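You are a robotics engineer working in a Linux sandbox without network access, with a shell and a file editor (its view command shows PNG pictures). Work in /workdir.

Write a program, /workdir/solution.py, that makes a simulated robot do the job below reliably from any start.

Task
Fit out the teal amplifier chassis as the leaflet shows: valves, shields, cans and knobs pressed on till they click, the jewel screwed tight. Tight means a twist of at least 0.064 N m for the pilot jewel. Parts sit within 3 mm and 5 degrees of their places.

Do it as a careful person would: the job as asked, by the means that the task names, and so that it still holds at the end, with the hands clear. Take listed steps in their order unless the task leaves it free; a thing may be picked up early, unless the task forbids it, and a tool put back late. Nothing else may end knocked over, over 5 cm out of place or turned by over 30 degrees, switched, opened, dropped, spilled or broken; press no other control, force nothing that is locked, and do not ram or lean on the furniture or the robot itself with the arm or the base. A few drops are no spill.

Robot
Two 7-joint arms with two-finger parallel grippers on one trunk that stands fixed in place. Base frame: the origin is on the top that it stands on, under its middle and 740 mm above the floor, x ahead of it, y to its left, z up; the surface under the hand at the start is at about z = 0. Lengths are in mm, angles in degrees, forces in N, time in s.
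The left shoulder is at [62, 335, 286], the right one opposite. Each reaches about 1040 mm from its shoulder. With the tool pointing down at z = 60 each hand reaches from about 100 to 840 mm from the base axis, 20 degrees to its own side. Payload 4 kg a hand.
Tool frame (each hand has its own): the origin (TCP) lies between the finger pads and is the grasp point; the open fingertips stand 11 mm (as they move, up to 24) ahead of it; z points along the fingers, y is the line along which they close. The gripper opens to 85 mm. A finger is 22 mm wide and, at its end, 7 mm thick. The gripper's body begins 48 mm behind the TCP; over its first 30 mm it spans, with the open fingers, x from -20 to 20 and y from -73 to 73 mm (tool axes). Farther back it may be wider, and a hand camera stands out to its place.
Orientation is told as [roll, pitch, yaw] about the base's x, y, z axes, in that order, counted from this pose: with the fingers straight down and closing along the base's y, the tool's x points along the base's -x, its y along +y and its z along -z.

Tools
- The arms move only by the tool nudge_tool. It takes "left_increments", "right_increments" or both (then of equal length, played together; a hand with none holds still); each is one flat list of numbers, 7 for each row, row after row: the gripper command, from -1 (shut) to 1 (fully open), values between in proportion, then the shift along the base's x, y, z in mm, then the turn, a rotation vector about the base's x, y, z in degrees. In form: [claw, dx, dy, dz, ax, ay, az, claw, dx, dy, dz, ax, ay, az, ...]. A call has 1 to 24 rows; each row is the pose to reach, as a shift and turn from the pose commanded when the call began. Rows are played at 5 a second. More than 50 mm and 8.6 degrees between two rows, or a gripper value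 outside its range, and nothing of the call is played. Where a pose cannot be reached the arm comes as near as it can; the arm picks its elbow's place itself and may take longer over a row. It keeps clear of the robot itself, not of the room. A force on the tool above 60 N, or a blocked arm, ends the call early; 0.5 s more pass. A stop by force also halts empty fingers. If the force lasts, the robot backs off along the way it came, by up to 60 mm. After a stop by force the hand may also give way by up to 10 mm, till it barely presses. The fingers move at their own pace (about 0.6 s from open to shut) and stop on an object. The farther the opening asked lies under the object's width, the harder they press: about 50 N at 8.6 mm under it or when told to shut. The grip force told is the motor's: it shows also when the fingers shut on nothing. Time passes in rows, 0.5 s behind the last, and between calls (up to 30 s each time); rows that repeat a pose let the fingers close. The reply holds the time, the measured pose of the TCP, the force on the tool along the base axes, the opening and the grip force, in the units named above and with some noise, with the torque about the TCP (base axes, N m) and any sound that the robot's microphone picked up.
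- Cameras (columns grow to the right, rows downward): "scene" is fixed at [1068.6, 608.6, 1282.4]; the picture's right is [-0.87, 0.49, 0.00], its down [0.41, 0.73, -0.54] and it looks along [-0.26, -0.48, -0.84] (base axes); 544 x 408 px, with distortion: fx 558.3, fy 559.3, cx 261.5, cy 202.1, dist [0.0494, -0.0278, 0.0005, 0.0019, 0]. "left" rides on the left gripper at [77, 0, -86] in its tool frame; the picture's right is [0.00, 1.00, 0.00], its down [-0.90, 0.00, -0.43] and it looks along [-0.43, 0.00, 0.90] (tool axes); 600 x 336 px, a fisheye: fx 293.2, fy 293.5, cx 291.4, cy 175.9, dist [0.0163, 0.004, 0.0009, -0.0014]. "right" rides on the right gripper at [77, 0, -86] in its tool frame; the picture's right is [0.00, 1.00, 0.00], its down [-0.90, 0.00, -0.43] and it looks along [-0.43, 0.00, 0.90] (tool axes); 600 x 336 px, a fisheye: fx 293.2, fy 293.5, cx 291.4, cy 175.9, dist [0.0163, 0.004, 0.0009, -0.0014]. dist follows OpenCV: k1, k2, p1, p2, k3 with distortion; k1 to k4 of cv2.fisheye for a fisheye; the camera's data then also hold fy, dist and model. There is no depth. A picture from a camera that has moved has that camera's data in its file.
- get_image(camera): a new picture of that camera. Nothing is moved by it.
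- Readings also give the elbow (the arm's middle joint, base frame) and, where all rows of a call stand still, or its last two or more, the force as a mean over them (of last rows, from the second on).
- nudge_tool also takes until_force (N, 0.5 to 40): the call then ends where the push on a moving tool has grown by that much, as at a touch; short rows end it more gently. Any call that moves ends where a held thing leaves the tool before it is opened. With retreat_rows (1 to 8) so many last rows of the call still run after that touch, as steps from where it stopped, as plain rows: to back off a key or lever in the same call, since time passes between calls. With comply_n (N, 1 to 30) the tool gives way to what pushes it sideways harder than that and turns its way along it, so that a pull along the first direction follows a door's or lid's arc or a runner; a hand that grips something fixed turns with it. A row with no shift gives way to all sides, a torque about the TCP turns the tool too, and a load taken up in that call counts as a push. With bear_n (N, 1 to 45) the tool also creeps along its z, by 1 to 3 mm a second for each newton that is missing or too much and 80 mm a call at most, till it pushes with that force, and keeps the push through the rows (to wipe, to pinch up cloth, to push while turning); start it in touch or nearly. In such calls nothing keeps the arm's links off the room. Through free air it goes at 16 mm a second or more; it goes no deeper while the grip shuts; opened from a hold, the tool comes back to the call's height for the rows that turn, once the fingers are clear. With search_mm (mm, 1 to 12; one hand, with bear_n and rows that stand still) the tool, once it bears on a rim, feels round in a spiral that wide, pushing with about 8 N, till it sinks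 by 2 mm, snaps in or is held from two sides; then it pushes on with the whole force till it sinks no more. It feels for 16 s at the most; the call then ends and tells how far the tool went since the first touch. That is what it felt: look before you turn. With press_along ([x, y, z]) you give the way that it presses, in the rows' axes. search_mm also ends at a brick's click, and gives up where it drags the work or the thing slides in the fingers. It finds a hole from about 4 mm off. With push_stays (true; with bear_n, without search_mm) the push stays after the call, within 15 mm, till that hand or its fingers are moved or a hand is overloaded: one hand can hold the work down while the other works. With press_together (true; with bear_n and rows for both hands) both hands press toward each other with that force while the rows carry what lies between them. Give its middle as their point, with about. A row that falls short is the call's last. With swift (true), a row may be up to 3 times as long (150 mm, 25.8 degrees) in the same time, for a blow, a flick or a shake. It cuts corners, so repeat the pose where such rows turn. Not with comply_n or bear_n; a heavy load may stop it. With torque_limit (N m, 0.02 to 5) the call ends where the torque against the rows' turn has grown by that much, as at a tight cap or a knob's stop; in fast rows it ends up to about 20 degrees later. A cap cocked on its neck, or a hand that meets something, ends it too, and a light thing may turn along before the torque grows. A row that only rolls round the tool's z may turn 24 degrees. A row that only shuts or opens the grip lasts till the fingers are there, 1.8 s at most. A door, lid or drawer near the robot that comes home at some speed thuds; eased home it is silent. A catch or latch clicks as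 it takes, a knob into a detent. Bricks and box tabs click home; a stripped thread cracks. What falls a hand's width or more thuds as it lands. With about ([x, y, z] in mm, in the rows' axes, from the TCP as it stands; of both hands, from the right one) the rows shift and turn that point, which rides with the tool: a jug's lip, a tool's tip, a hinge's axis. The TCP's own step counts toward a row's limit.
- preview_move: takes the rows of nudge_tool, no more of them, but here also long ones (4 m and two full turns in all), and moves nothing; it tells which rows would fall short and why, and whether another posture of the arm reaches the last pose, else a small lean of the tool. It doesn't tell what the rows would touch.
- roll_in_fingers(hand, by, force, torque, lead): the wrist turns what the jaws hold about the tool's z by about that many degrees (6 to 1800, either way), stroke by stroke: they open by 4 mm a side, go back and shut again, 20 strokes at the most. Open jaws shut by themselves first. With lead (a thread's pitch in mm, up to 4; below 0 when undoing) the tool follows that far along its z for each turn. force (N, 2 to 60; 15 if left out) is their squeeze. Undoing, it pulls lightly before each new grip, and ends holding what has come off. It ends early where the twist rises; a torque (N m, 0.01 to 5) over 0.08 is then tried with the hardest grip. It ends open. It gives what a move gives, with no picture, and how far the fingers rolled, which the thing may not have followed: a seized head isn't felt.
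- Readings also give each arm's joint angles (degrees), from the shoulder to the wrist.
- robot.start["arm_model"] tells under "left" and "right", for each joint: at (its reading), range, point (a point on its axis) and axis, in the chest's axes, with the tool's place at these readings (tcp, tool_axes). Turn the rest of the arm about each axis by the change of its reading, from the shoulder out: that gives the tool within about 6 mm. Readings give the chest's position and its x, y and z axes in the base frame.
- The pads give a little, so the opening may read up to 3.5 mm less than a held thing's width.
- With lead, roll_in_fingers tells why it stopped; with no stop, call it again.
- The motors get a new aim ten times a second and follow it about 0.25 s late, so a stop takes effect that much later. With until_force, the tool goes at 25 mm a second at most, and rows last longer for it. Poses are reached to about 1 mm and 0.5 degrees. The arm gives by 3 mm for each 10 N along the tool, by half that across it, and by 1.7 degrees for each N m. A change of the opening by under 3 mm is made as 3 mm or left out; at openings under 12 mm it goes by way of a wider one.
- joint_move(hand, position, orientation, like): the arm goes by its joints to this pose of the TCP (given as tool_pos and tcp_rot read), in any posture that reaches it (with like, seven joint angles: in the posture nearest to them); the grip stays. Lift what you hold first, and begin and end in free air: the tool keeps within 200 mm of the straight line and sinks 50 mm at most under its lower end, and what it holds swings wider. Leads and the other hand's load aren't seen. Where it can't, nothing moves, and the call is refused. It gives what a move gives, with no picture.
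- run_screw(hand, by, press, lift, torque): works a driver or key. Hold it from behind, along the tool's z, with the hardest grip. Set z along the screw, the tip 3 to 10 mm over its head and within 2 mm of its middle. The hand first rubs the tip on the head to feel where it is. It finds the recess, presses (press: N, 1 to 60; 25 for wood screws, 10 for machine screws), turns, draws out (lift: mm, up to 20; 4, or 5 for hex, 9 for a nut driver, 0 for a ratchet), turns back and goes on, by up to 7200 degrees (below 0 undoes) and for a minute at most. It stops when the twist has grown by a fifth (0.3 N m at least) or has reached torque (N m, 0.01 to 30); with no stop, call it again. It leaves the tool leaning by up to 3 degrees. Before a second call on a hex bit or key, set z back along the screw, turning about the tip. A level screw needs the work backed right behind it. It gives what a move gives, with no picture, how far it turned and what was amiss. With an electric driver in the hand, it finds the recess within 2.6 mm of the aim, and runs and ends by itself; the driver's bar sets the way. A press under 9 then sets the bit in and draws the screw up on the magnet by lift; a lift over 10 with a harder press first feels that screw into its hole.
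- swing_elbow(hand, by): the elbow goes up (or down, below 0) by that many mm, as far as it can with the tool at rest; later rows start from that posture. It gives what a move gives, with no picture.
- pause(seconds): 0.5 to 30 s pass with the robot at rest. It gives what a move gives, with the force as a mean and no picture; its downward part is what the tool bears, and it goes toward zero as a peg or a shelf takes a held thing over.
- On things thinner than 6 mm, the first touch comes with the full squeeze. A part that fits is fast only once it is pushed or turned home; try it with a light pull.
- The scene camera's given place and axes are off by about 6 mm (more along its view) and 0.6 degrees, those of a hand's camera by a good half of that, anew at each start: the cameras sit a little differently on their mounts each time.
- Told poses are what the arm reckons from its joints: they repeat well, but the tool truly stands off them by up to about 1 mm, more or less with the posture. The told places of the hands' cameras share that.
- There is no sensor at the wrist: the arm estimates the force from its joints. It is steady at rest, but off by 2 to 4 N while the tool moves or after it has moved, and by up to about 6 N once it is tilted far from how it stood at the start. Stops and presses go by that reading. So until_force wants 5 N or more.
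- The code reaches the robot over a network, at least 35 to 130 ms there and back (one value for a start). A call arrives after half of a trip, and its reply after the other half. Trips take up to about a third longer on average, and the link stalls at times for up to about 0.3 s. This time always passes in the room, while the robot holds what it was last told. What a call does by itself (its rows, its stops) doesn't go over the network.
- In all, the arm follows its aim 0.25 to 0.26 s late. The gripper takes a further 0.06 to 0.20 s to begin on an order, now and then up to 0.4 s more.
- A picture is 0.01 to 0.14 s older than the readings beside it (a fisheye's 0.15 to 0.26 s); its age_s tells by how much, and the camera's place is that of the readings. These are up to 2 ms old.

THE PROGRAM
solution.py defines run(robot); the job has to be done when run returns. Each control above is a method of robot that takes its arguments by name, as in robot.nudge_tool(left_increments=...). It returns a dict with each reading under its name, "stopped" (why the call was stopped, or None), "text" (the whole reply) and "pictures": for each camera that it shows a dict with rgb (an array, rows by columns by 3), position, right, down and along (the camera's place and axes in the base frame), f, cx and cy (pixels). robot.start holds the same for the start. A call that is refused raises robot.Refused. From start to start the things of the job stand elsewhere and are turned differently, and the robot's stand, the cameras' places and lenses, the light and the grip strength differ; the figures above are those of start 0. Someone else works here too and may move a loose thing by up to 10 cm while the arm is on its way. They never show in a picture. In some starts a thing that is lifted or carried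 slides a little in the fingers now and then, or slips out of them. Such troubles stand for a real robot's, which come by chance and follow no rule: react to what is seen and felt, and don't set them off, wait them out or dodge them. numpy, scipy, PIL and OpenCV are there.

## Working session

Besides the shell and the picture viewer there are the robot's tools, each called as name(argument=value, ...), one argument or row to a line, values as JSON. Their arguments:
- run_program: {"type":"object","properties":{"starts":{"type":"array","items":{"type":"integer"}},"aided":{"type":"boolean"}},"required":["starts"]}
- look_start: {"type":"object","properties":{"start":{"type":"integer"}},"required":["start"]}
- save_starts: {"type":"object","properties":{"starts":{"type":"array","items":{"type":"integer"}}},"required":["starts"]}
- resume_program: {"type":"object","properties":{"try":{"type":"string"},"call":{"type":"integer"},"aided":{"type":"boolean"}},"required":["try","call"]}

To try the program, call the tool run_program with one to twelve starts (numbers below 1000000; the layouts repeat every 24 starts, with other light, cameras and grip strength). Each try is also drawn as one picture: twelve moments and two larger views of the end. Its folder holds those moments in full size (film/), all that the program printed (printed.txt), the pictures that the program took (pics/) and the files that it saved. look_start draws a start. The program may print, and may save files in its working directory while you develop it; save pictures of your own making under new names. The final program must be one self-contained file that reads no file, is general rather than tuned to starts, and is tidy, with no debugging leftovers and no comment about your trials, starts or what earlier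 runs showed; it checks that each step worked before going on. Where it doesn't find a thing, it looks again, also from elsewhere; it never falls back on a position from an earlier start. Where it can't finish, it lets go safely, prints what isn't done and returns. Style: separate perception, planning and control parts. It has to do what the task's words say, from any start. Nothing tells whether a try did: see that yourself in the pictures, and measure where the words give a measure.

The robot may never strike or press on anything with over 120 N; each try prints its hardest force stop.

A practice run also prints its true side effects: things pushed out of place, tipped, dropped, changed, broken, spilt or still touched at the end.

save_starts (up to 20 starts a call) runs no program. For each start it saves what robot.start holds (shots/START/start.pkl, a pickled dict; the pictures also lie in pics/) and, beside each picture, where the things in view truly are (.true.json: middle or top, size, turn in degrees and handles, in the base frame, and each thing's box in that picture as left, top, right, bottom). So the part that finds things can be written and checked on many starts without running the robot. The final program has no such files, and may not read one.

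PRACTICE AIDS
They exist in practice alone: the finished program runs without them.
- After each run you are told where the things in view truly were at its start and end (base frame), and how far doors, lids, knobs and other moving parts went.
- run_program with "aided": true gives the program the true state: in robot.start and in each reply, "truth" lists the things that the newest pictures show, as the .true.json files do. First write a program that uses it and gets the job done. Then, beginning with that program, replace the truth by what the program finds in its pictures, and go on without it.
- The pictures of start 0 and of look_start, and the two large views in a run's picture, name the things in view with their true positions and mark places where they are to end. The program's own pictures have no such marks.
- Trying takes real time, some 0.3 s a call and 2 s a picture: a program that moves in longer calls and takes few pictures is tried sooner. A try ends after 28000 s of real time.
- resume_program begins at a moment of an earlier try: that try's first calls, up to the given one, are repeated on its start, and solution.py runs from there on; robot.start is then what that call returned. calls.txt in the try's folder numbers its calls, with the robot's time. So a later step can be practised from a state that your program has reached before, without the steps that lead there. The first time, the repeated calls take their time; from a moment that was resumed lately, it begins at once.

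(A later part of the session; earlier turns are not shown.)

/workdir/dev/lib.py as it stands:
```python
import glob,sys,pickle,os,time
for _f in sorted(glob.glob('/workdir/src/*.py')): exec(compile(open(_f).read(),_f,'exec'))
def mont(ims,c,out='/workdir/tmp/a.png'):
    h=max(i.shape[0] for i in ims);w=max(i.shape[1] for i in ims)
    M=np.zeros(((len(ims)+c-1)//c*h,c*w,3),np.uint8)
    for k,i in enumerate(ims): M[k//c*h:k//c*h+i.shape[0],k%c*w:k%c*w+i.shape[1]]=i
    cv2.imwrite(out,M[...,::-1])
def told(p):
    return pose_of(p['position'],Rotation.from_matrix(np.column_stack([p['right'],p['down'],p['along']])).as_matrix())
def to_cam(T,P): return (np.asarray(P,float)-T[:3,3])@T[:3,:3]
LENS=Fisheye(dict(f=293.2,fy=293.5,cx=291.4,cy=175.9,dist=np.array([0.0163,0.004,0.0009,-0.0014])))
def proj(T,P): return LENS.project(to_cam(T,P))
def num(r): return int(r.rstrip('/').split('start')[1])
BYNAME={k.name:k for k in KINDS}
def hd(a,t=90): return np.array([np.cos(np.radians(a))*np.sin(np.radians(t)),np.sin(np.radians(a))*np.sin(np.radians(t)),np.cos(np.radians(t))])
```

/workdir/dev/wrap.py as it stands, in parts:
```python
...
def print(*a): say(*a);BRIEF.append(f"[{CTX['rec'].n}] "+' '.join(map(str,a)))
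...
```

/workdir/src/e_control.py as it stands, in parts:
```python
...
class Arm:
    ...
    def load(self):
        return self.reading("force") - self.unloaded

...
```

```bash
cd /workdir; cat src/b1_camera.py src/b2_network.py src/b3_view.py src/b4_fit.py; head -c 600 src/z_weights.py; cat build.py
```

```text
# ======================================================================================
# Perception
# ======================================================================================

def small_pose(values):
    """A pose from a shift and a rotation vector."""
    return pose_of(values[:3], Rotation.from_rotvec(values[3:], degrees=True).as_matrix())


class Fisheye:
    """The lens of a hand camera; points and rays are in the camera's axes."""

    def __init__(self, picture):
        self.focal = np.array([picture["f"], picture["fy"]])
        self.middle = np.array([picture["cx"], picture["cy"]])
        self.terms = np.append(picture["dist"][::-1], 1)

    def project(self, points):
        off_axis = np.arctan2(np.linalg.norm(points[..., :2], axis=-1), points[..., 2])
        bent = off_axis * np.polyval(self.terms, off_axis ** 2)
        return unit(points[..., :2]) * bent[..., None] * self.focal + self.middle

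    def rays(self, pixels):
        flat = (pixels - self.middle) / self.focal
        off_axis = bent = np.linalg.norm(flat, axis=-1, keepdims=True)
        for _ in range(5):
            off_axis = bent / np.polyval(self.terms, off_axis ** 2)
        return np.concatenate([unit(flat) * np.sin(off_axis), np.cos(off_axis)], axis=-1)


def finger_mask(lens, mount, opening, shape, load=None):
    """The pixels that the hand's own fingers may cover, and a load between them (in the tool's frame)."""
    tip, half = tip_ahead(opening), opening / 2
    blocks = ([(x, half + y, tip - back) for x in (-12, 12) for y, back in ((-0.5, -1), (8, -1), (15, 7), (-0.5, 39), (15, 39))],
              [(x, half + y, tip - back) for x in (-15, 15) for y, back in ((-1, 36), (16, 32), (30, 42), (32, 56), (0, 56))],
              [(x, y, z) for x in (-20, 20) for y, z in ((half - 1, tip - 38), (half + 12, tip - 38), (4, -70), (30, -70))],
              [(x, y, z) for x in (-12, 12) for y, z in ((half + 28, tip - 42), (half, tip - 50), (30, -80),
                                                         (62 + opening / 7, -62 - opening / 5))])
    if load:
        corners = np.array(list(itertools.product((-1, 1), repeat=3)))
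        blocks += (apply(load.frame, corners * np.add([load.kind.radius, load.kind.radius, load.kind.length / 2], 4)),)
    mask = np.zeros(shape, np.uint8)
    for block in blocks:
        for side in (1, -1):
            corners = apply(np.linalg.inv(CAMERA_IN_TOOL @ mount), np.array(block) * [1, side, 1])
            cv2.fillConvexPoly(mask, cv2.convexHull(np.round(lens.project(corners)).astype(np.int32)), 1)
    return cv2.dilate(mask, np.ones((5, 5))) > 0


# The network is a small U-net. A layer adds to its input ("same"), halves the picture ("down") or
# doubles it ("up"), and has so many filters, each of which is used in four quarter turns.
LAYERS = (("same", 8), ("down", 12), ("same", 12), ("down", 16), ("same", 16), ("down", 20), ("same", 20), ("same", 20),
          ("up", 16), ("same", 16), ("up", 12), ("same", 12), ("up", 8), ("same", 8), ("same", 8))
CLASSES = ("background",) + KINDS + ("leaflet", "cloth")


@functools.cache
def network_filters():
    """The filters and biases: of the first layer, of LAYERS, and of the four outputs from coarse to fine."""
    widths = [8] + [width for _, width in LAYERS]
    shapes = [(4, 4, 3, 1, 8)] + [(3, 3, a, 4, b) for a, b in itertools.pairwise(widths)]
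    shapes += [(1, 1, width, 4, len(CLASSES) + 3) for width in (20, 16, 12, 8)]
    data, offset, filters = lzma.decompress(base64.b85decode("".join(WEIGHTS.split()))), 0, []
    for shape in shapes:
        numbers = np.frombuffer(data, "<f4", 1 + shape[-1], offset)
        steps = np.frombuffer(data, np.int8, int(np.prod(shape)), offset + numbers.nbytes)
        offset += numbers.nbytes + steps.nbytes
        copies = [np.rot90(np.roll(steps.reshape(shape) * numbers[0], k, 3), k) for k in range(4)]
        filters.append((np.stack(copies, axis=-1).reshape(*shape[:2], -1, 4 * shape[-1]), np.repeat(numbers[1:], 4)))
    return filters


def convolve(maps, weights, bias, stride=1):
    padded = np.pad(maps, ((1, 1), (1, 1), (0, 0)))
    rows, columns = maps.shape[:2]
    result = np.tile(bias, (rows // stride, columns // stride, 1))
    for i, j in np.ndindex(weights.shape[:2]):
        result += padded[i:i + rows:stride, j:j + columns:stride] @ weights[i, j]
    return result


def read_out(fields):
    """Output fields, each in four quarter turns, as plain levels and, from the last two, the two parts of two arrows."""
    fields = fields.reshape(*fields.shape[:-1], -1, 4)
    arrows = (fields[..., -2:, [0, 3]] - fields[..., -2:, [2, 1]]) / 2
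    return np.concatenate([fields[..., :-2, :].mean(axis=-1), arrows[..., 0, :], arrows[..., 1, :]], axis=-1)


def segment(rgb):
    """For each cell of 2 x 2 pixels: the chance of each class, the way to its thing's middle and that thing's axis."""
    filters = network_filters()
    outputs = iter(filters[-4:])
    maps, skipped, total = convolve((np.sqrt(rgb / np.float32(255)) - 0.6) * 4, *filters[0], stride=2), [], 0
    for (step, _), layer in zip(LAYERS, filters[1:]):
        active = np.maximum(maps, 0)
        if step == "same":
            maps = maps + convolve(active, *layer)
        elif step == "down":
            skipped.append(maps)
            maps = convolve(cv2.resize(active, None, fx=0.5, fy=0.5), *layer)
        else:
            total = cv2.resize(total + active @ read_out(next(outputs)[0][0, 0]), None, fx=2, fy=2)
            maps = skipped.pop() + convolve(active, *layer).repeat(2, axis=0).repeat(2, axis=1)
    weights, bias = next(outputs)
    total += np.maximum(maps, 0) @ read_out(weights[0, 0]) + read_out(bias)
    odds = np.exp(total[..., :-5] - total[..., :-5].max(axis=-1, keepdims=True))
    return odds / odds.sum(axis=-1, keepdims=True), total[..., -4:-2] * 8, total[..., [-2, -1, -5]]


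PIXELS_PER_MM = 1.5


@dataclass(eq=False)
class Camera:
    """A hand camera. The mount is its true pose in its told one."""
    mount: np.ndarray = field(default_factory=lambda: np.eye(4))


@dataclass(eq=False)
class Sighting:
    """A thing in one view: its cells by kind, the ray to its middle and its axis (short where unsure)."""
    view: "View"
    cells: np.ndarray
    local_ray: np.ndarray
    local_axis: np.ndarray

    @property
    def kind(self):
        return KINDS[int(np.argmax(self.cells))]

    @property
    def ray(self):
        return self.view.pose[:3, :3] @ self.local_ray

    @property
    def axis(self):
        return self.view.pose[:3, :3] @ self.local_axis

    def at_height(self, z):
        return self.view.eye + self.ray * (z - self.view.eye[2]) / min(self.ray[2], -0.01)


class View:
    """What the network finds in a hand camera's picture of things that lie at about some distance."""

    def __init__(self, picture, camera, opening, distance, load=None):
        self.camera, self.lens, self.range = camera, Fisheye(picture), 1.7 * distance
        axes = np.column_stack([picture["right"], picture["down"], picture["along"]])
        self.told = pose_of(picture["position"], Rotation.from_matrix(axes).as_matrix())
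        rgb = np.ascontiguousarray(picture["rgb"])
        scale = min(PIXELS_PER_MM * distance / picture["f"], 1.4)
        size = [16 * round(pixels * scale / 16) for pixels in rgb.shape[1::-1]]
        chances, to_middle, axes = segment(cv2.resize(rgb, size, interpolation=cv2.INTER_AREA if scale < 0.9 else cv2.INTER_LINEAR))
        self.cell = 2 * np.divide(rgb.shape[1::-1], size)
        hidden = finger_mask(self.lens, camera.mount, opening, rgb.shape[:2], load) | (cv2.blur(rgb, (5, 5)).max(axis=-1) < 3)
        self.clear = cv2.resize(hidden.astype(np.float32), chances.shape[1::-1], interpolation=cv2.INTER_AREA) == 0
        self.clear[[0, -1]] = self.clear[:, [0, -1]] = False
        cells = np.dstack(np.indices(self.clear.shape)[::-1])
        self.part_chance = chances[..., 1:1 + len(PART_KINDS)].sum(axis=-1)
        fixture_chance = chances[..., 1:1 + len(KINDS)].sum(axis=-1) - self.part_chance
        self.sightings, self.outlines = [], {}
        for loose, chance, usable in ((True, self.part_chance, self.clear),
                                      (False, fixture_chance, self.clear & (self.part_chance < 0.3))):
            inside = usable & (chance > 0.5)
            self.sightings += self._group((cells + to_middle)[inside], chances[inside], axes[inside])
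            self.outlines[loose] = self._trace(chance, usable, cells, cells + to_middle)
        self.percent = np.round(100 * chances).astype(np.uint8)

    @property
    def pose(self):
        return self.told @ self.camera.mount

    @property
    def eye(self):
        return self.pose[:3, 3]

    def _rays(self, cells):
        return self.lens.rays((cells + 0.5) * self.cell - 0.5)

    def _group(self, votes, chances, axes):
        """Things are where many cells agree on a middle."""
        margin = 12
        heap = np.zeros(np.add(self.clear.shape, 2 * margin), np.float32)
        np.add.at(heap, tuple(np.clip(np.round(votes[:, ::-1]).astype(int) + margin, 0, np.subtract(heap.shape, 1)).T), 1)
        heap = cv2.GaussianBlur(heap, (0, 0), 2)
        peaks = np.argwhere((heap == cv2.dilate(heap, np.ones((9, 9)))) & (heap > 0.35))[:, ::-1] - margin
        if not len(peaks):
            return []
        distances = np.linalg.norm(votes[:, None] - peaks, axis=-1)
        sightings = []
        for k in range(len(peaks)):
            members = (distances.argmin(axis=1) == k) & (distances[:, k] < 7)
            if members.sum() >= 12:
                ray = self._rays(np.median(votes[members], axis=0))
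                to_ray = turn(np.cross(UP, ray), angle_between(UP, ray))
                sightings.append(Sighting(self, chances[members, 1:1 + len(KINDS)].sum(axis=0), ray,
                                          to_ray @ axes[members].mean(axis=0)))
        return sightings

    def _trace(self, chance, usable, cells, votes):
        """Rays to where the chance passes one half, and to the middle of the thing that each point belongs to."""
        points, middles = [], []
        for a, b in itertools.permutations((slice(1, None), slice(None, -1))):
            for inner, outer in ((a, b), ((slice(None), a), (slice(None), b))):
                edge = usable[inner] & usable[outer] & (chance[inner] > 0.5) & (chance[outer] <= 0.5)
                share = (chance[inner][edge] - 0.5) / (chance[inner][edge] - chance[outer][edge])
                points.append(cells[inner][edge] + share[:, None] * (cells[outer][edge] - cells[inner][edge]))
                middles.append(votes[inner][edge])
        return self._rays(np.concatenate(points)), self._rays(np.concatenate(middles))

    def sample(self, values, points):
        """A map's values where points appear, and whether each point is within range and in the picture's clear part."""
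        local = (np.asarray(points) - self.eye) @ self.pose[:3, :3]
        cells = np.clip((self.lens.project(local) + 0.5) / self.cell, 0, np.subtract(self.clear.shape[::-1], 1)).astype(int)
        rows, columns = cells[..., 1], cells[..., 0]
        return values[rows, columns], self.clear[rows, columns] & (np.linalg.norm(local, axis=-1) < self.range)

    def chance_of(self, name):
        return self.percent[..., CLASSES.index(name)] / np.float32(100)

    def outline_near(self, body, reach, most=70):
        """Rays (camera axes) of the outline points that belong to a body and lie within reach of its outline."""
        rays, middles = self.outlines[body.kind in PART_KINDS]
        local = body.moved(np.linalg.inv(self.pose))
        rays = rays[np.linalg.norm(middles * np.linalg.norm(local.centre) - local.centre, axis=1)
                    < reach + 6 + body.kind.length / 6]
        rays = rays[abs(outline_gap(local, np.zeros(3), rays)) < reach]
        return rays[np.linspace(0, len(rays) - 1, min(len(rays), most)).astype(int)]


def outline_gap(body, eyes, rays):
    """How far each ray passes outside a body's outline; below 0 it meets the body."""
    around = np.linspace(0, 2 * np.pi, 32, endpoint=False)
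    across = unit(np.cross(rays, body.axis + 1e-6))
    lengthwise = np.cross(rays, across)
    foot = body.at(0) - eyes
    beside = dot(across, foot)[:, None] * np.cos(around) + dot(lengthwise, foot)[:, None] * np.sin(around)
    rise = (lengthwise @ body.axis)[:, None] * np.sin(around)
    girth = np.sqrt(np.maximum(1 - rise ** 2, 0))
    extents = [functools.reduce(np.maximum, (height * rise + radius * girth for height, radius in piece))
               for piece in body.kind.pieces]
    return np.min([-(beside + extent).min(axis=1) for extent in extents], axis=0)


Fit = collections.namedtuple("Fit", "values explained covariance")


def fit_outlines(build, spread, views, reaches=(6, 2.5)):
    """Fit the values, from zero, for which the bodies of build(values) match the outlines in the views.

    The spread tells how far each value is expected to be from zero. The fit tells how many outline points it explains.
    """
    fit = Fit(np.zeros(len(spread)), 0, None)
    for reach in reaches:
        traced = [[view.outline_near(body, reach) for view in views] for body in build(fit.values)]
        count = sum(len(rays) for per_view in traced for rays in per_view)

        def misfit(trial):
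            bodies, poses = build(trial), [view.pose for view in views]
            gaps = [outline_gap(body, np.repeat([pose[:3, 3] for pose in poses], [len(rays) for rays in per_view], axis=0),
                                np.concatenate([rays @ pose[:3, :3].T for rays, pose in zip(per_view, poses)]))
                    for body, per_view in zip(bodies, traced)]
            gaps = np.concatenate(gaps) / (reach / 5)
            return np.concatenate([np.sign(gaps) * np.sqrt(np.log1p(gaps ** 2)) * reach / 5, trial / spread])

        if count < 8:
            return Fit(fit.values, 0, None)
        result = least_squares(misfit, fit.values, x_scale=spread, ftol=1e-3, max_nfev=12)
        fit = Fit(result.x, int(np.sum(abs(result.fun[:count]) < 0.7)), np.linalg.inv(result.jac.T @ result.jac))
    return fit


def fit_body(body, views, spread=(6, 6, 6, 20, 20), **options):
    """A body fitted to its outlines, and the number of points that it explains."""
    frame = frame_along(body.axis)

    def build(values):
        return [Body(body.kind, body.centre + values[:3], unit(frame @ [*np.radians(values[3:]), 1]))]

    fit = fit_outlines(build, np.array(spread, float), views, **options)
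    return build(fit.values)[0], fit.explained


def meeting_point(sightings):
    """The point nearest to the sightings' rays, and its largest distance from one of them."""
    across = np.array([np.eye(3) - np.outer(s.ray, s.ray) for s in sightings])
    eyes = np.array([s.view.eye for s in sightings])
    point = np.linalg.lstsq(across.sum(axis=0), np.einsum("nij,nj->i", across, eyes), rcond=None)[0]
    return point, np.linalg.norm(np.einsum("nij,nj->ni", across, point - eyes), axis=1).max()


def match_sightings(sightings):
    """Group the sightings of one thing from different views, the best borne out groups first."""
    eyes, rays = np.array([s.view.eye for s in sightings]), np.array([s.ray for s in sightings])
    shares = unit([s.cells for s in sightings])
    groups = []
    for i, j in itertools.combinations(range(len(sightings)), 2):
        if shares[i] @ shares[j] < 0.4 or sightings[i].view is sightings[j].view or angle_between(rays[i], rays[j]) < 10:
            continue
        point, miss = meeting_point([sightings[i], sightings[j]])
        if miss < 5 and 0 < point[2] < 125:
            misses = np.linalg.norm(np.cross(point - eyes, rays), axis=1)
            near = [k for k in np.argsort(-misses) if misses[k] < 8 and shares[k] @ (shares[i] + shares[j]) > 0.6]
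            group = list({sightings[k].view: k for k in near}.values())
            groups.append((np.sum(1 - misses[group] / 12) - max(point[2] - 35, 0) / 200, group))
    free, result = set(range(len(sightings))), []
    for _, group in sorted(groups, reverse=True):
        if len(group) > 1 and free.issuperset(group):
            free -= set(group)
            result.append([sightings[k] for k in group])
    return result


def body_from(group, views):
    """The body that a group of sightings shows; its `sureness` tells how clear it is which end is its foot."""
    kind = KINDS[int(np.argmax(sum(s.cells for s in group)))]
    centre, voted = meeting_point(group)[0], sum(s.axis for s in group)
    start = Body(kind, centre, unit(voted))
    if np.linalg.norm(voted) < 0.75 * len(group):
        trials = [start] + [Body(kind, centre, turn(UP, yaw)[:, 0]) for yaw in range(0, 180, 20)]
        start = max(trials, key=lambda trial: sum(len(view.outline_near(trial, 2.5, 1000)) for view in views))
    body, explained = fit_body(start, views)
    if body.axis @ voted < 0:
        body, explained = fit_body(Body(kind, body.centre, -body.axis), views)
    body.sureness, body.evidence = float(body.axis @ voted), explained
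    return body


def find_layout(template, views):
    """The level pose in which most of a template's bodies are sighted, and how many of them are."""
    heights = {body.kind: body.centre[2] for body in template}
    sightings = [s for view in views for s in view.sightings if s.kind in heights and s.ray[2] < -0.45]
    if len(sightings) < 2:
        return None, 0
    points = np.array([s.at_height(heights[s.kind])[:2] for s in sightings])
    own = np.array([body.centre[:2] for body in template])
    alike = np.array([[s.kind is body.kind for body in template] for s in sightings])
    best = (0, None, None)
    for yaw in range(0, 360, 2):
        origins = (points[:, None] - own @ turn(UP, yaw)[:2, :2].T)[alike]
        support = np.maximum(1 - np.sum((origins[:, None] - origins) ** 2, axis=-1) / 14 ** 2, 0)
        k = np.argmax(support.sum(axis=1))
        if support[k].sum() > best[0]:
            best = (support[k].sum(), level_pose(*np.average(origins, 0, support[k]), yaw), support[k] > 0)
    return best[1], len(set(np.nonzero(alike)[1][best[2]]))


def fit_layout(pose, template, views, reaches=(8, 4, 2)):
    """A template's level pose, refined, and the number of outline points that it explains."""
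    def build(values):
        return [body.moved(pose @ level_pose(*values)) for body in template]

    fit = fit_outlines(build, np.array([5, 5, 2]), views, reaches)
    return pose @ level_pose(*fit.values), fit.explained


class Tracker:
    """A Kalman filter for the chassis' level pose and the mounts of the two cameras, fed with close views of the chassis.

    A view tells where its camera is in relation to the chassis. The arm's own reckoning is a little off, differently
    in each posture, and the chassis creeps as it is worked on.
    """

    MOUNT_SPREAD, ARM_SPREAD = np.repeat((4, 0.8), 3), np.repeat((0.6, 0.18), 3)
    CREEP, NUDGE = 0.1, 5.0

    def __init__(self, cameras):
        self.cameras = cameras
        self.covariance = np.diag(np.concatenate([np.zeros(3), self.MOUNT_SPREAD, self.MOUNT_SPREAD]) ** 2)

    def loosen(self, distance):
        """Allow for the chassis having moved by about some distance."""
        self.covariance[:3, :3] += np.diag([distance, distance, distance / 4]) ** 2

    def correct(self, chassis, landmarks, view, reaches):
        """The chassis' pose after taking in a view; the cameras' mounts are corrected on the way."""
        seen = np.linalg.inv(view.pose) @ chassis

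        def build(values):
            return [body.moved(view.pose @ np.linalg.inv(small_pose(values)) @ seen) for body in landmarks]

        fit = fit_outlines(build, 1.5 * self.MOUNT_SPREAD, [view], reaches)
        if fit.explained < 50:
            return chassis
        effect = np.zeros((6, 3))
        effect[:3, :2], effect[:3, 2], effect[3:, 2] = seen[:3, :2], np.radians(np.cross(seen[:3, 3], seen[:3, 2])), seen[:3, 2]
        effect = np.hstack([-effect] + [np.eye(6) * (camera is view.camera) for camera in self.cameras])
        noise = fit.covariance + np.diag(self.ARM_SPREAD ** 2)
        self.loosen(self.CREEP)
        gain = self.covariance @ effect.T @ np.linalg.inv(effect @ self.covariance @ effect.T + noise)
        self.covariance -= gain @ effect @ self.covariance
        shift, *corrections = np.split(gain @ fit.values, (3, 9))
        for camera, correction in zip(self.cameras, corrections):
            camera.mount = camera.mount @ small_pose(correction)
        return chassis @ level_pose(*shift)


def centred_in_hand(body, tool):
    """A body in the tool's frame, once the closing fingers have drawn it to their middle."""
    local = body.moved(np.linalg.inv(tool))
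    return Body(body.kind, local.centre * [1, 0, 1], unit(local.axis * ([0, 1, 0] if abs(local.axis[1]) > 0.7 else [1, 0, 1])))


def find_slide(part, view):
    """How far a held part has slid down from where it is thought to be; 0 unless the view shows that clearly."""
    drops = np.arange(-2, 27, 2)
    support = np.array([len(view.outline_near(Body(part.kind, part.centre - UP * drop, part.axis), 1.8, 1000)) for drop in drops])
    lower = drops >= 4
    return drops[lower][np.argmax(support[lower])] if support[lower].max() > 1.3 * support[~lower].max() + 15 else 0


# The network's weights in steps of a size per layer, packed by LZMA and written in base 85.
WEIGHTS = """
{Wp48S^xk9=GL@E0stWa8~^|S5YJf5;j5JI{r~_FG?WqotAgX_!tSF!S9;kZN&E5<$FH1}$ECjgqMy&=xMjPDq2Y{(>pVgcZj;5NpSo+#;EL3x7<-*9%Z}B-
)Y<emgW>IG3XE?>iR3rY0BR8Zk=<=GIAyv?&hmm`MNs99G!1NM8|~P&g8yXlMFNX^jMTng9tW3uAKc={E{0*)2Sxn3A*ZMXp7yKXNee(QSfRohE_G1O+v_=p
?*Alo>#FKeENPZ~fAgy_gK}?A|LdxsbiFUI(?@6)2ubIO*}EEVC5!R@B*Lf*d#u%_+vVtfk>sI8!WNTlzi?hjiYfI13-|;lj~Za5r7y5g;s>+Y3ryo>Fjv&z
dj?XYm7Rnwi<8)t(e@Xb)#&i%8!Oa4_A>+Yh`Himx_)is9VTGjZVS6<+)WH`2lVzcFl0`^M^ee5wW0Dm=mOz|)$FiLd&vBPNxAEm_2O|*9JXCsp3MnsTd6y3
goF`I<l"""build.py [extra files...]: concatenates src/*.py (and dev extras) into solution.py; -o other target"""
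import sys,glob
args=sys.argv[1:];out='/workdir/solution.py'
if '-o' in args: i=args.index('-o');out=args[i+1];del args[i:i+2]
open(out,'w').write(''.join(open(f).read() for f in sorted(glob.glob('/workdir/src/*.py')))+''.join('\n'+open(f).read() for f in args))
```

```bash
cd /workdir; tail -n 2 nets/n8.log; cat dev/wrap.py; cat tmp/ie.py; cat tmp/ie2.py
```

```text
2750 1388 ce 0.7126 off 6.89 axis 0.325
3000 1513 ce 0.6984 off 6.90 axis 0.332
# ---- dev recorder ----
import pickle,traceback,inspect,time as _time
CAP=1700;_run=run;LOG=[];PICS=[];CTX={}
def _r(v,n=1): return np.round(np.asarray(v,float),n).tolist()
def _stack(): return '>'.join(f.function for f in inspect.stack(0)[::-1] if f.function in Job.__dict__ and f.function not in('work','advance'))
class Rec:
    def __init__(s,robot): s.r=robot;s.start=robot.start;s.Refused=robot.Refused;s.n=0;s.last=robot.start
    def __getattr__(s,name):
        def f(**k):
            if s.n>=CAP: raise KeyboardInterrupt('call cap')
            r=getattr(s.r,name)(**k);s.n+=1;side=k.get('camera') or k.get('hand') or ('left' if 'left_increments' in k else 'right')
            e=dict(n=s.n,name=name,side=side,stack=_stack(),k=k,r={a:b for a,b in r.items() if a!='pictures'})
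            job=CTX['job'];arm=job.arms[side]
            if name=='get_image':
                p=dict(r['pictures'][side]);p['jpg']=cv2.imencode('.jpg',p.pop('rgb')[...,::-1],[cv2.IMWRITE_JPEG_QUALITY,97,cv2.IMWRITE_JPEG_SAMPLING_FACTOR,cv2.IMWRITE_JPEG_SAMPLING_FACTOR_444])[1]
                b=lambda q:(q.kind.name,q.centre,q.axis,q.sureness,q.evidence)
                e.update(pic=p,tool=arm.pose,width=arm.reading('width'),mount=arm.camera.mount,held=b(arm.held) if arm.held else None,loose=[b(q) for q in job.bench.loose],chassis=job.bench.chassis,board=job.bench.board,scenery=job.bench.scenery,fitted=[(q.kind.name,q.xy) for q in job.bench.fitted])
            else: s.last=r
            LOG.append(e);return r
        return f
TRACE=open('trace.txt','w');_print=print;BRIEF=[]
def say(*a): _print(f"[{CTX['rec'].n} t{CTX['rec'].last['time']:.0f}]",*a,file=TRACE,flush=True)
def print(*a): say(*a);BRIEF.append(f"[{CTX['rec'].n}] "+' '.join(map(str,a)))
def _truth(kind,centre):
    for e in LOG[::-1][:1]:
        c=[t for t in e['r'].get('truth',[]) if t['name']==kind.name]
        c=[t for t in c if np.linalg.norm(t['centre']-centre)<130]
        if c: return min(c,key=lambda t:np.linalg.norm(t['centre']-centre))
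def _wrap(cls,name,before=None,after=None):
    g=getattr(cls,name)
    def f(self,*a,**k):
        st=before(self,*a,**k) if before else None
        r=g(self,*a,**k)
        if after: after(self,r,st,*a,**k)
        return r
    setattr(cls,name,f)
def _err(b):
    t=_truth(b.kind,b.centre)
    return f"err {_r(b.centre-t['centre'])} tilt {b.tilt:.0f}/{t['tilt']}" if t else ''
def _pick(s,m):
    g=np.linalg.inv(m.part.frame)@m.grasp
    say('PICK',m.side,m.part.kind.name,_r(m.part.centre,0),_err(m.part),f"sure {m.part.sureness:.1f} lean {angle_between(m.grasp[:3,2],-UP):.0f} grip {angle_between(g[:3,2],-UP):.0f} merit {m.merit:.1f} ->",'SEAT' if m.final else ('UP' if m.goal.tilt<1 else 'LIE',_r(m.goal.centre,0)))
_wrap(Job,'pick',_pick)
_fh=find_slide
def find_slide(part,view):
    d=_fh(part,view);say('  held',_err(part),f'| SLIDE {d}' if d else '');return d
def _foot(arm): return _r(apply(np.linalg.inv(CTX['job'].bench.chassis),[arm.held.moved(arm.pose).at(0)])[0]) if arm.held else None
def _push(s,r,st,f,floor):
    F=s.reading('force')-s.unloaded
    CTX.setdefault('td',[]).append(f"{_foot(s) or _r(s.pose[2,3])}@{F[2]:.0f}/{np.hypot(*F[:2]):.0f}{'S' if 'snap' in s.sounds else ''}".replace(' ',''))
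def _flush(*a,**k):
    if CTX.get('td'): t=CTX.pop('td');say('  pushes',len(t),*(t if len(t)<9 else t[:3]+['..']+t[-4:]))
    if CTX.get('ro'): t=CTX.pop('ro');say('  rolls',len(t),sum(a for a,b in t),[(a,i) for i,(a,b) in enumerate(t) if b])
_wrap(Arm,'push',None,_push)
_wrap(Arm,'rise',_flush)
_wrap(Arm,'untangle',lambda s:say('  UNTANGLE',s.side,_r(s.reading('joint angles'),0),round(s.sag)))
_wrap(Arm,'feel_round',None,lambda s,r,st,*a:CTX.setdefault('td',[]).append(f"spiral{_foot(s)}".replace(' ','')))
_wrap(Arm,'roll',None,lambda s,r,st,*a,**k:CTX.setdefault('ro',[]).append(r))
_wrap(Job,'fasten',lambda s,p,q:say('  FASTEN',p.kind.name,p.xy,'top',p.seat+p.kind.length))
_wrap(Arm,'lift_to',None,lambda s,r,st,h:CTX.setdefault('td',[]).append('CAUGHT') if not r else None)
_wrap(Job,'line_up',_flush)
_wrap(Job,'recover',_flush)
_wrap(Job,'recover',lambda s:say('  RECOVER',[(a.side,a.reply['stopped'],a.sounds) for a in s.arms.values() if a.reply['stopped'] or a.sounds]))
_wrap(Job,'survey',None,lambda s,r,st:say('  survey',s.counted,len(s.bench.fitted)))
_wrap(Bench,'refit_chassis',lambda s,v:s.chassis,lambda s,r,st,v:say('  refit',r,_r(apply(np.linalg.inv(st)@s.chassis,[(*CTX['place'].xy,0)])[0][:2]-CTX['place'].xy),_r(heading_of(s.chassis[:3,0]))))
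_wrap(Job,'advance',lambda s,p:CTX.update(place=p))
_wrap(Job,'get_to_know_bench',None,lambda s,r,st:say('chassis',_r(s.bench.chassis[:2,3]),_r(heading_of(s.bench.chassis[:3,0])),len(s.bench.scenery),s.bench.part_count))
_wrap(Job,'__init__',None,lambda s,r,st,*a:CTX.update(job=s))
def run(robot):
    CTX['rec']=Rec(robot);t=_time.process_time()
    try: _run(CTX['rec'])
    except KeyboardInterrupt: print('CAP')
    except BaseException: print(traceback.format_exc())
    print('cpu',round(_time.process_time()-t),'calls',len(LOG),'pics',sum('pic' in e for e in LOG),'MB',__import__('resource').getrusage(0).ru_maxrss//1000)
    _print('\n'.join(BRIEF)[-500:])
    pickle.dump(dict(log=LOG,start={k:v for k,v in robot.start.items() if k!='pictures'}),open('log.pkl','wb'))
"""ie.py net glob: inspections against truth -> tmp/ie_net.pkl"""
import sys;sys.path.insert(0,'/workdir/dev')
import lib
exec(open(f'/workdir/nets/z_{sys.argv[1]}.py').read(),lib.__dict__)
from lg import *
out=[];raw={};_s=lib.settle
def st(b,v):
    r=_s(b,v);raw[id(r)]=b;return r
lib.settle=st
for r in sorted(glob.glob(f'/workdir/runs/{sys.argv[2]}')):
    D=readlog(r);P=[e for e in D['log'] if 'pic' in e];i=0
    while i<len(P):
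        G=[]
        while i<len(P) and P[i]['stack']=='inspect>look' and len(G)<3: G.append(P[i]);i+=1
        if not G: i+=1;continue
        b=bench_at(D,G[0]['n']);b.loose=[];V=[View(dict(e['pic'],rgb=rgb_of(e)),Camera(e['mount']),e['width'],CLOSE_DISTANCE) for e in G]
        c=meeting_point([Sighting(v,None,unit([0,-0.12,1]),None) for v in V])[0];F=b.update(V)
        T=[t for t in G[-1]['r']['truth'] if t['name'] in BYNAME and BYNAME[t['name']] in PART_KINDS and np.linalg.norm(t['centre']-c)<70 and not b.is_over_deck(t['centre'])]
        for t in T:
            m=[q for q in F if np.linalg.norm(q.centre-t['centre'])<10];q=m[0] if m else None
            out.append(dict(run=num(r),n=G[0]['n'],name=t['name'],main=np.linalg.norm(t['centre']-c)<15,tilt=t['tilt'],ok=bool(q and q.kind.name==t['name']),**(dict(d=q.centre-t['centre'],dr=raw[id(q)].centre-t['centre'],ft=q.tilt,rt=raw[id(q)].tilt,ev=q.evidence) if q else {})))
pickle.dump(out,open(f'/workdir/tmp/ie_{sys.argv[1]}.pkl','wb'))
import pickle,numpy as np,sys
np.set_printoptions(suppress=True,precision=1,linewidth=180)
for n in sys.argv[1:]:
    O=pickle.load(open(f'/workdir/tmp/ie_{n}.pkl','rb'));print(n,len(O),'missed',[(o['run'],o['n'],o['name'],bool(o['main'])) for o in O if not o['ok']][:8])
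    for k in sorted({o['name'] for o in O}):
        Q=[o for o in O if o['name']==k and o['ok'] and o['main']]
        if not Q: continue
        rt=np.array([o['rt']-o['tilt'] for o in Q]);ft=np.array([o['ft']-o['tilt'] for o in Q]);d=np.array([o['d'] for o in Q]);dr=np.array([o['dr'] for o in Q])
        print(f"  {k:16}{len(Q):3} xy {np.sqrt((d[:,:2]**2).sum(1).mean()):.2f} z {d[:,2].std():.2f} raw z {dr[:,2].mean():.2f}+-{dr[:,2].std():.2f} raw tilt",np.sort(abs(rt))[[len(Q)//2,-3,-2,-1]],'final',np.sort(abs(ft))[-3:])
```

```bash
cd /workdir; python3 build.py dev/wrap.py; while pgrep -f train.py >/dev/null; do sleep 20; done; tail -n 3 nets/n8.log
```

```text
Still running in the background as job /tmp/bash_jobs.1000/432cebb6ef49 (pid 13838).
```

```bash
cd /workdir; pgrep -af train.py | cut -c1-150; tail -n 2 nets/n8.log
```

```text
6000 2643 ce 0.6793 off 6.80 axis 0.311
6250 2724 ce 0.6653 off 6.77 axis 0.309
```

```bash
cd /workdir; tail -n 3 nets/n8.log; python3 dev/export.py nets/n8.pkl; cp src/z_weights.py nets/z_n8.py; ls -la nets/z_n*.py; ls runs | grep -E '^04[35]' | tr '\n' ' '; (python3 tmp/ie.py n7 '043_start9[0346]' & python3 tmp/ie.py n8 '043_start9[0346]'; wait); python3 tmp/ie2.py n7 n8
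```

```text
15500 5879 ce 0.5336 off 5.93 axis 0.283
15750 5960 ce 0.5489 off 6.21 axis 0.296
16000 6037 ce 0.5330 off 6.01 axis 0.286
79320
-rw-r--r-- 1 agent agent 80382 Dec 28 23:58 nets/z_n6.py
-rw-r--r-- 1 agent agent 80100 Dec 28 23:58 nets/z_n7.py
-rw-r--r-- 1 agent agent 80094 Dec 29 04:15 nets/z_n8.py
043_start100 043_start101 043_start90 043_start91 043_start92 043_start93 043_start94 043_start95 043_start96 043_start97 043_start98 043_start99 045_start193 045_start196 045_start197 045_start201 045_start204 045_start205 045_start206 045_start207 045_start209 045_start210 n7 106 missed []
  capacitor can    14 xy 1.38 z 0.09 raw z -0.50+-0.40 raw tilt [0.6 1.7 1.8 2.9] final [1.  1.1 1.2]
  control knob     24 xy 1.62 z 0.38 raw z -0.55+-0.58 raw tilt [ 1.2  2.3  3.5 10.2] final [ 3.   3.5 10.2]
  power valve      10 xy 1.59 z 0.80 raw z -0.26+-0.55 raw tilt [0.8 0.9 2.  3. ] final [3. 3. 3.]
  rectifier valve   6 xy 1.10 z 0.00 raw z 0.11+-0.52 raw tilt [1.4 1.4 1.6 2.6] final [1. 3. 3.]
  small valve      17 xy 1.54 z 0.00 raw z -0.05+-0.72 raw tilt [1.7 3.7 4.4 6.1] final [1. 1. 1.]
  valve shield     19 xy 1.61 z 0.61 raw z -0.38+-0.53 raw tilt [0.4 1.2 1.2 1.2] final [5. 5. 6.]
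n8 106 missed []
  capacitor can    14 xy 1.39 z 0.10 raw z -0.68+-0.42 raw tilt [1.2 2.2 2.5 3.1] final [1.  1.  2.2]
  control knob     24 xy 1.58 z 0.25 raw z -0.39+-0.46 raw tilt [1.2 2.  6.2 8.6] final [3.  6.2 8.6]
  power valve      10 xy 1.54 z 0.95 raw z -0.62+-0.52 raw tilt [0.8 1.4 2.  3. ] final [3. 3. 3.]
  rectifier valve   6 xy 1.15 z 0.00 raw z -0.21+-0.63 raw tilt [1.1 1.1 1.7 1.7] final [1. 3. 3.]
  small valve      17 xy 1.46 z 0.00 raw z -0.61+-0.73 raw tilt [1.4 3.6 4.3 4.5] final [1. 1. 1.]
  valve shield     19 xy 1.62 z 0.61 raw z -0.44+-0.47 raw tilt [0.4 1.2 1.4 1.6] final [5. 5. 6.]
```

```bash
cd /workdir; for g in '043_start100' '045_start196' '045_start209' '045_start201'; do (python3 tmp/ie.py n7 $g & python3 tmp/ie.py n8 $g; wait); python3 - <<'EOF'
import pickle,numpy as np
for n in('n7','n8'):
    O=pickle.load(open(f'/workdir/tmp/ie_{n}.pkl','rb'))
    print(n,len(O),[(o['name'].split()[1][:3],o['tilt'],round(o['ft']) if o['ok'] else None) for o in O if not o['ok'] or o['tilt']>100 or abs(o['ft']-o['tilt'])>7 or (o['name'] in('control knob','pilot jewel') and o['tilt']>30)][:24])
EOF
done
```

```text
n7 30 [('val', 101, 101), ('kno', 169, 19), ('kno', 180, 19), ('kno', 180, 11), ('kno', 180, 17), ('kno', 180, None), ('kno', 33, 27)]
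n8 30 [('val', 101, 102), ('kno', 169, 172), ('kno', 180, 180), ('kno', 180, 180), ('kno', 180, 180), ('kno', 180, 180), ('kno', 33, 27)]
n7 19 [('kno', 33, 30), ('kno', 33, 30), ('kno', 94, 87), ('kno', 93, 90), ('kno', 169, 9), ('kno', 93, 90)]
n8 19 [('kno', 33, 29), ('kno', 33, 26), ('kno', 94, 90), ('kno', 93, 90), ('kno', 169, 170), ('kno', 93, 90)]
n7 11 [('kno', 93, 90), ('kno', 180, 13), ('kno', 93, 90)]
n8 11 [('kno', 93, 90), ('kno', 180, 180), ('kno', 93, 90)]
n7 2 [('kno', 93, 90), ('kno', 93, 90)]
n8 2 [('kno', 93, 90), ('kno', 93, 90)]
```

```bash
cd /workdir; python3 build.py dev/wrap.py; python3 -c "import solution"
```

```text
(no output)
```

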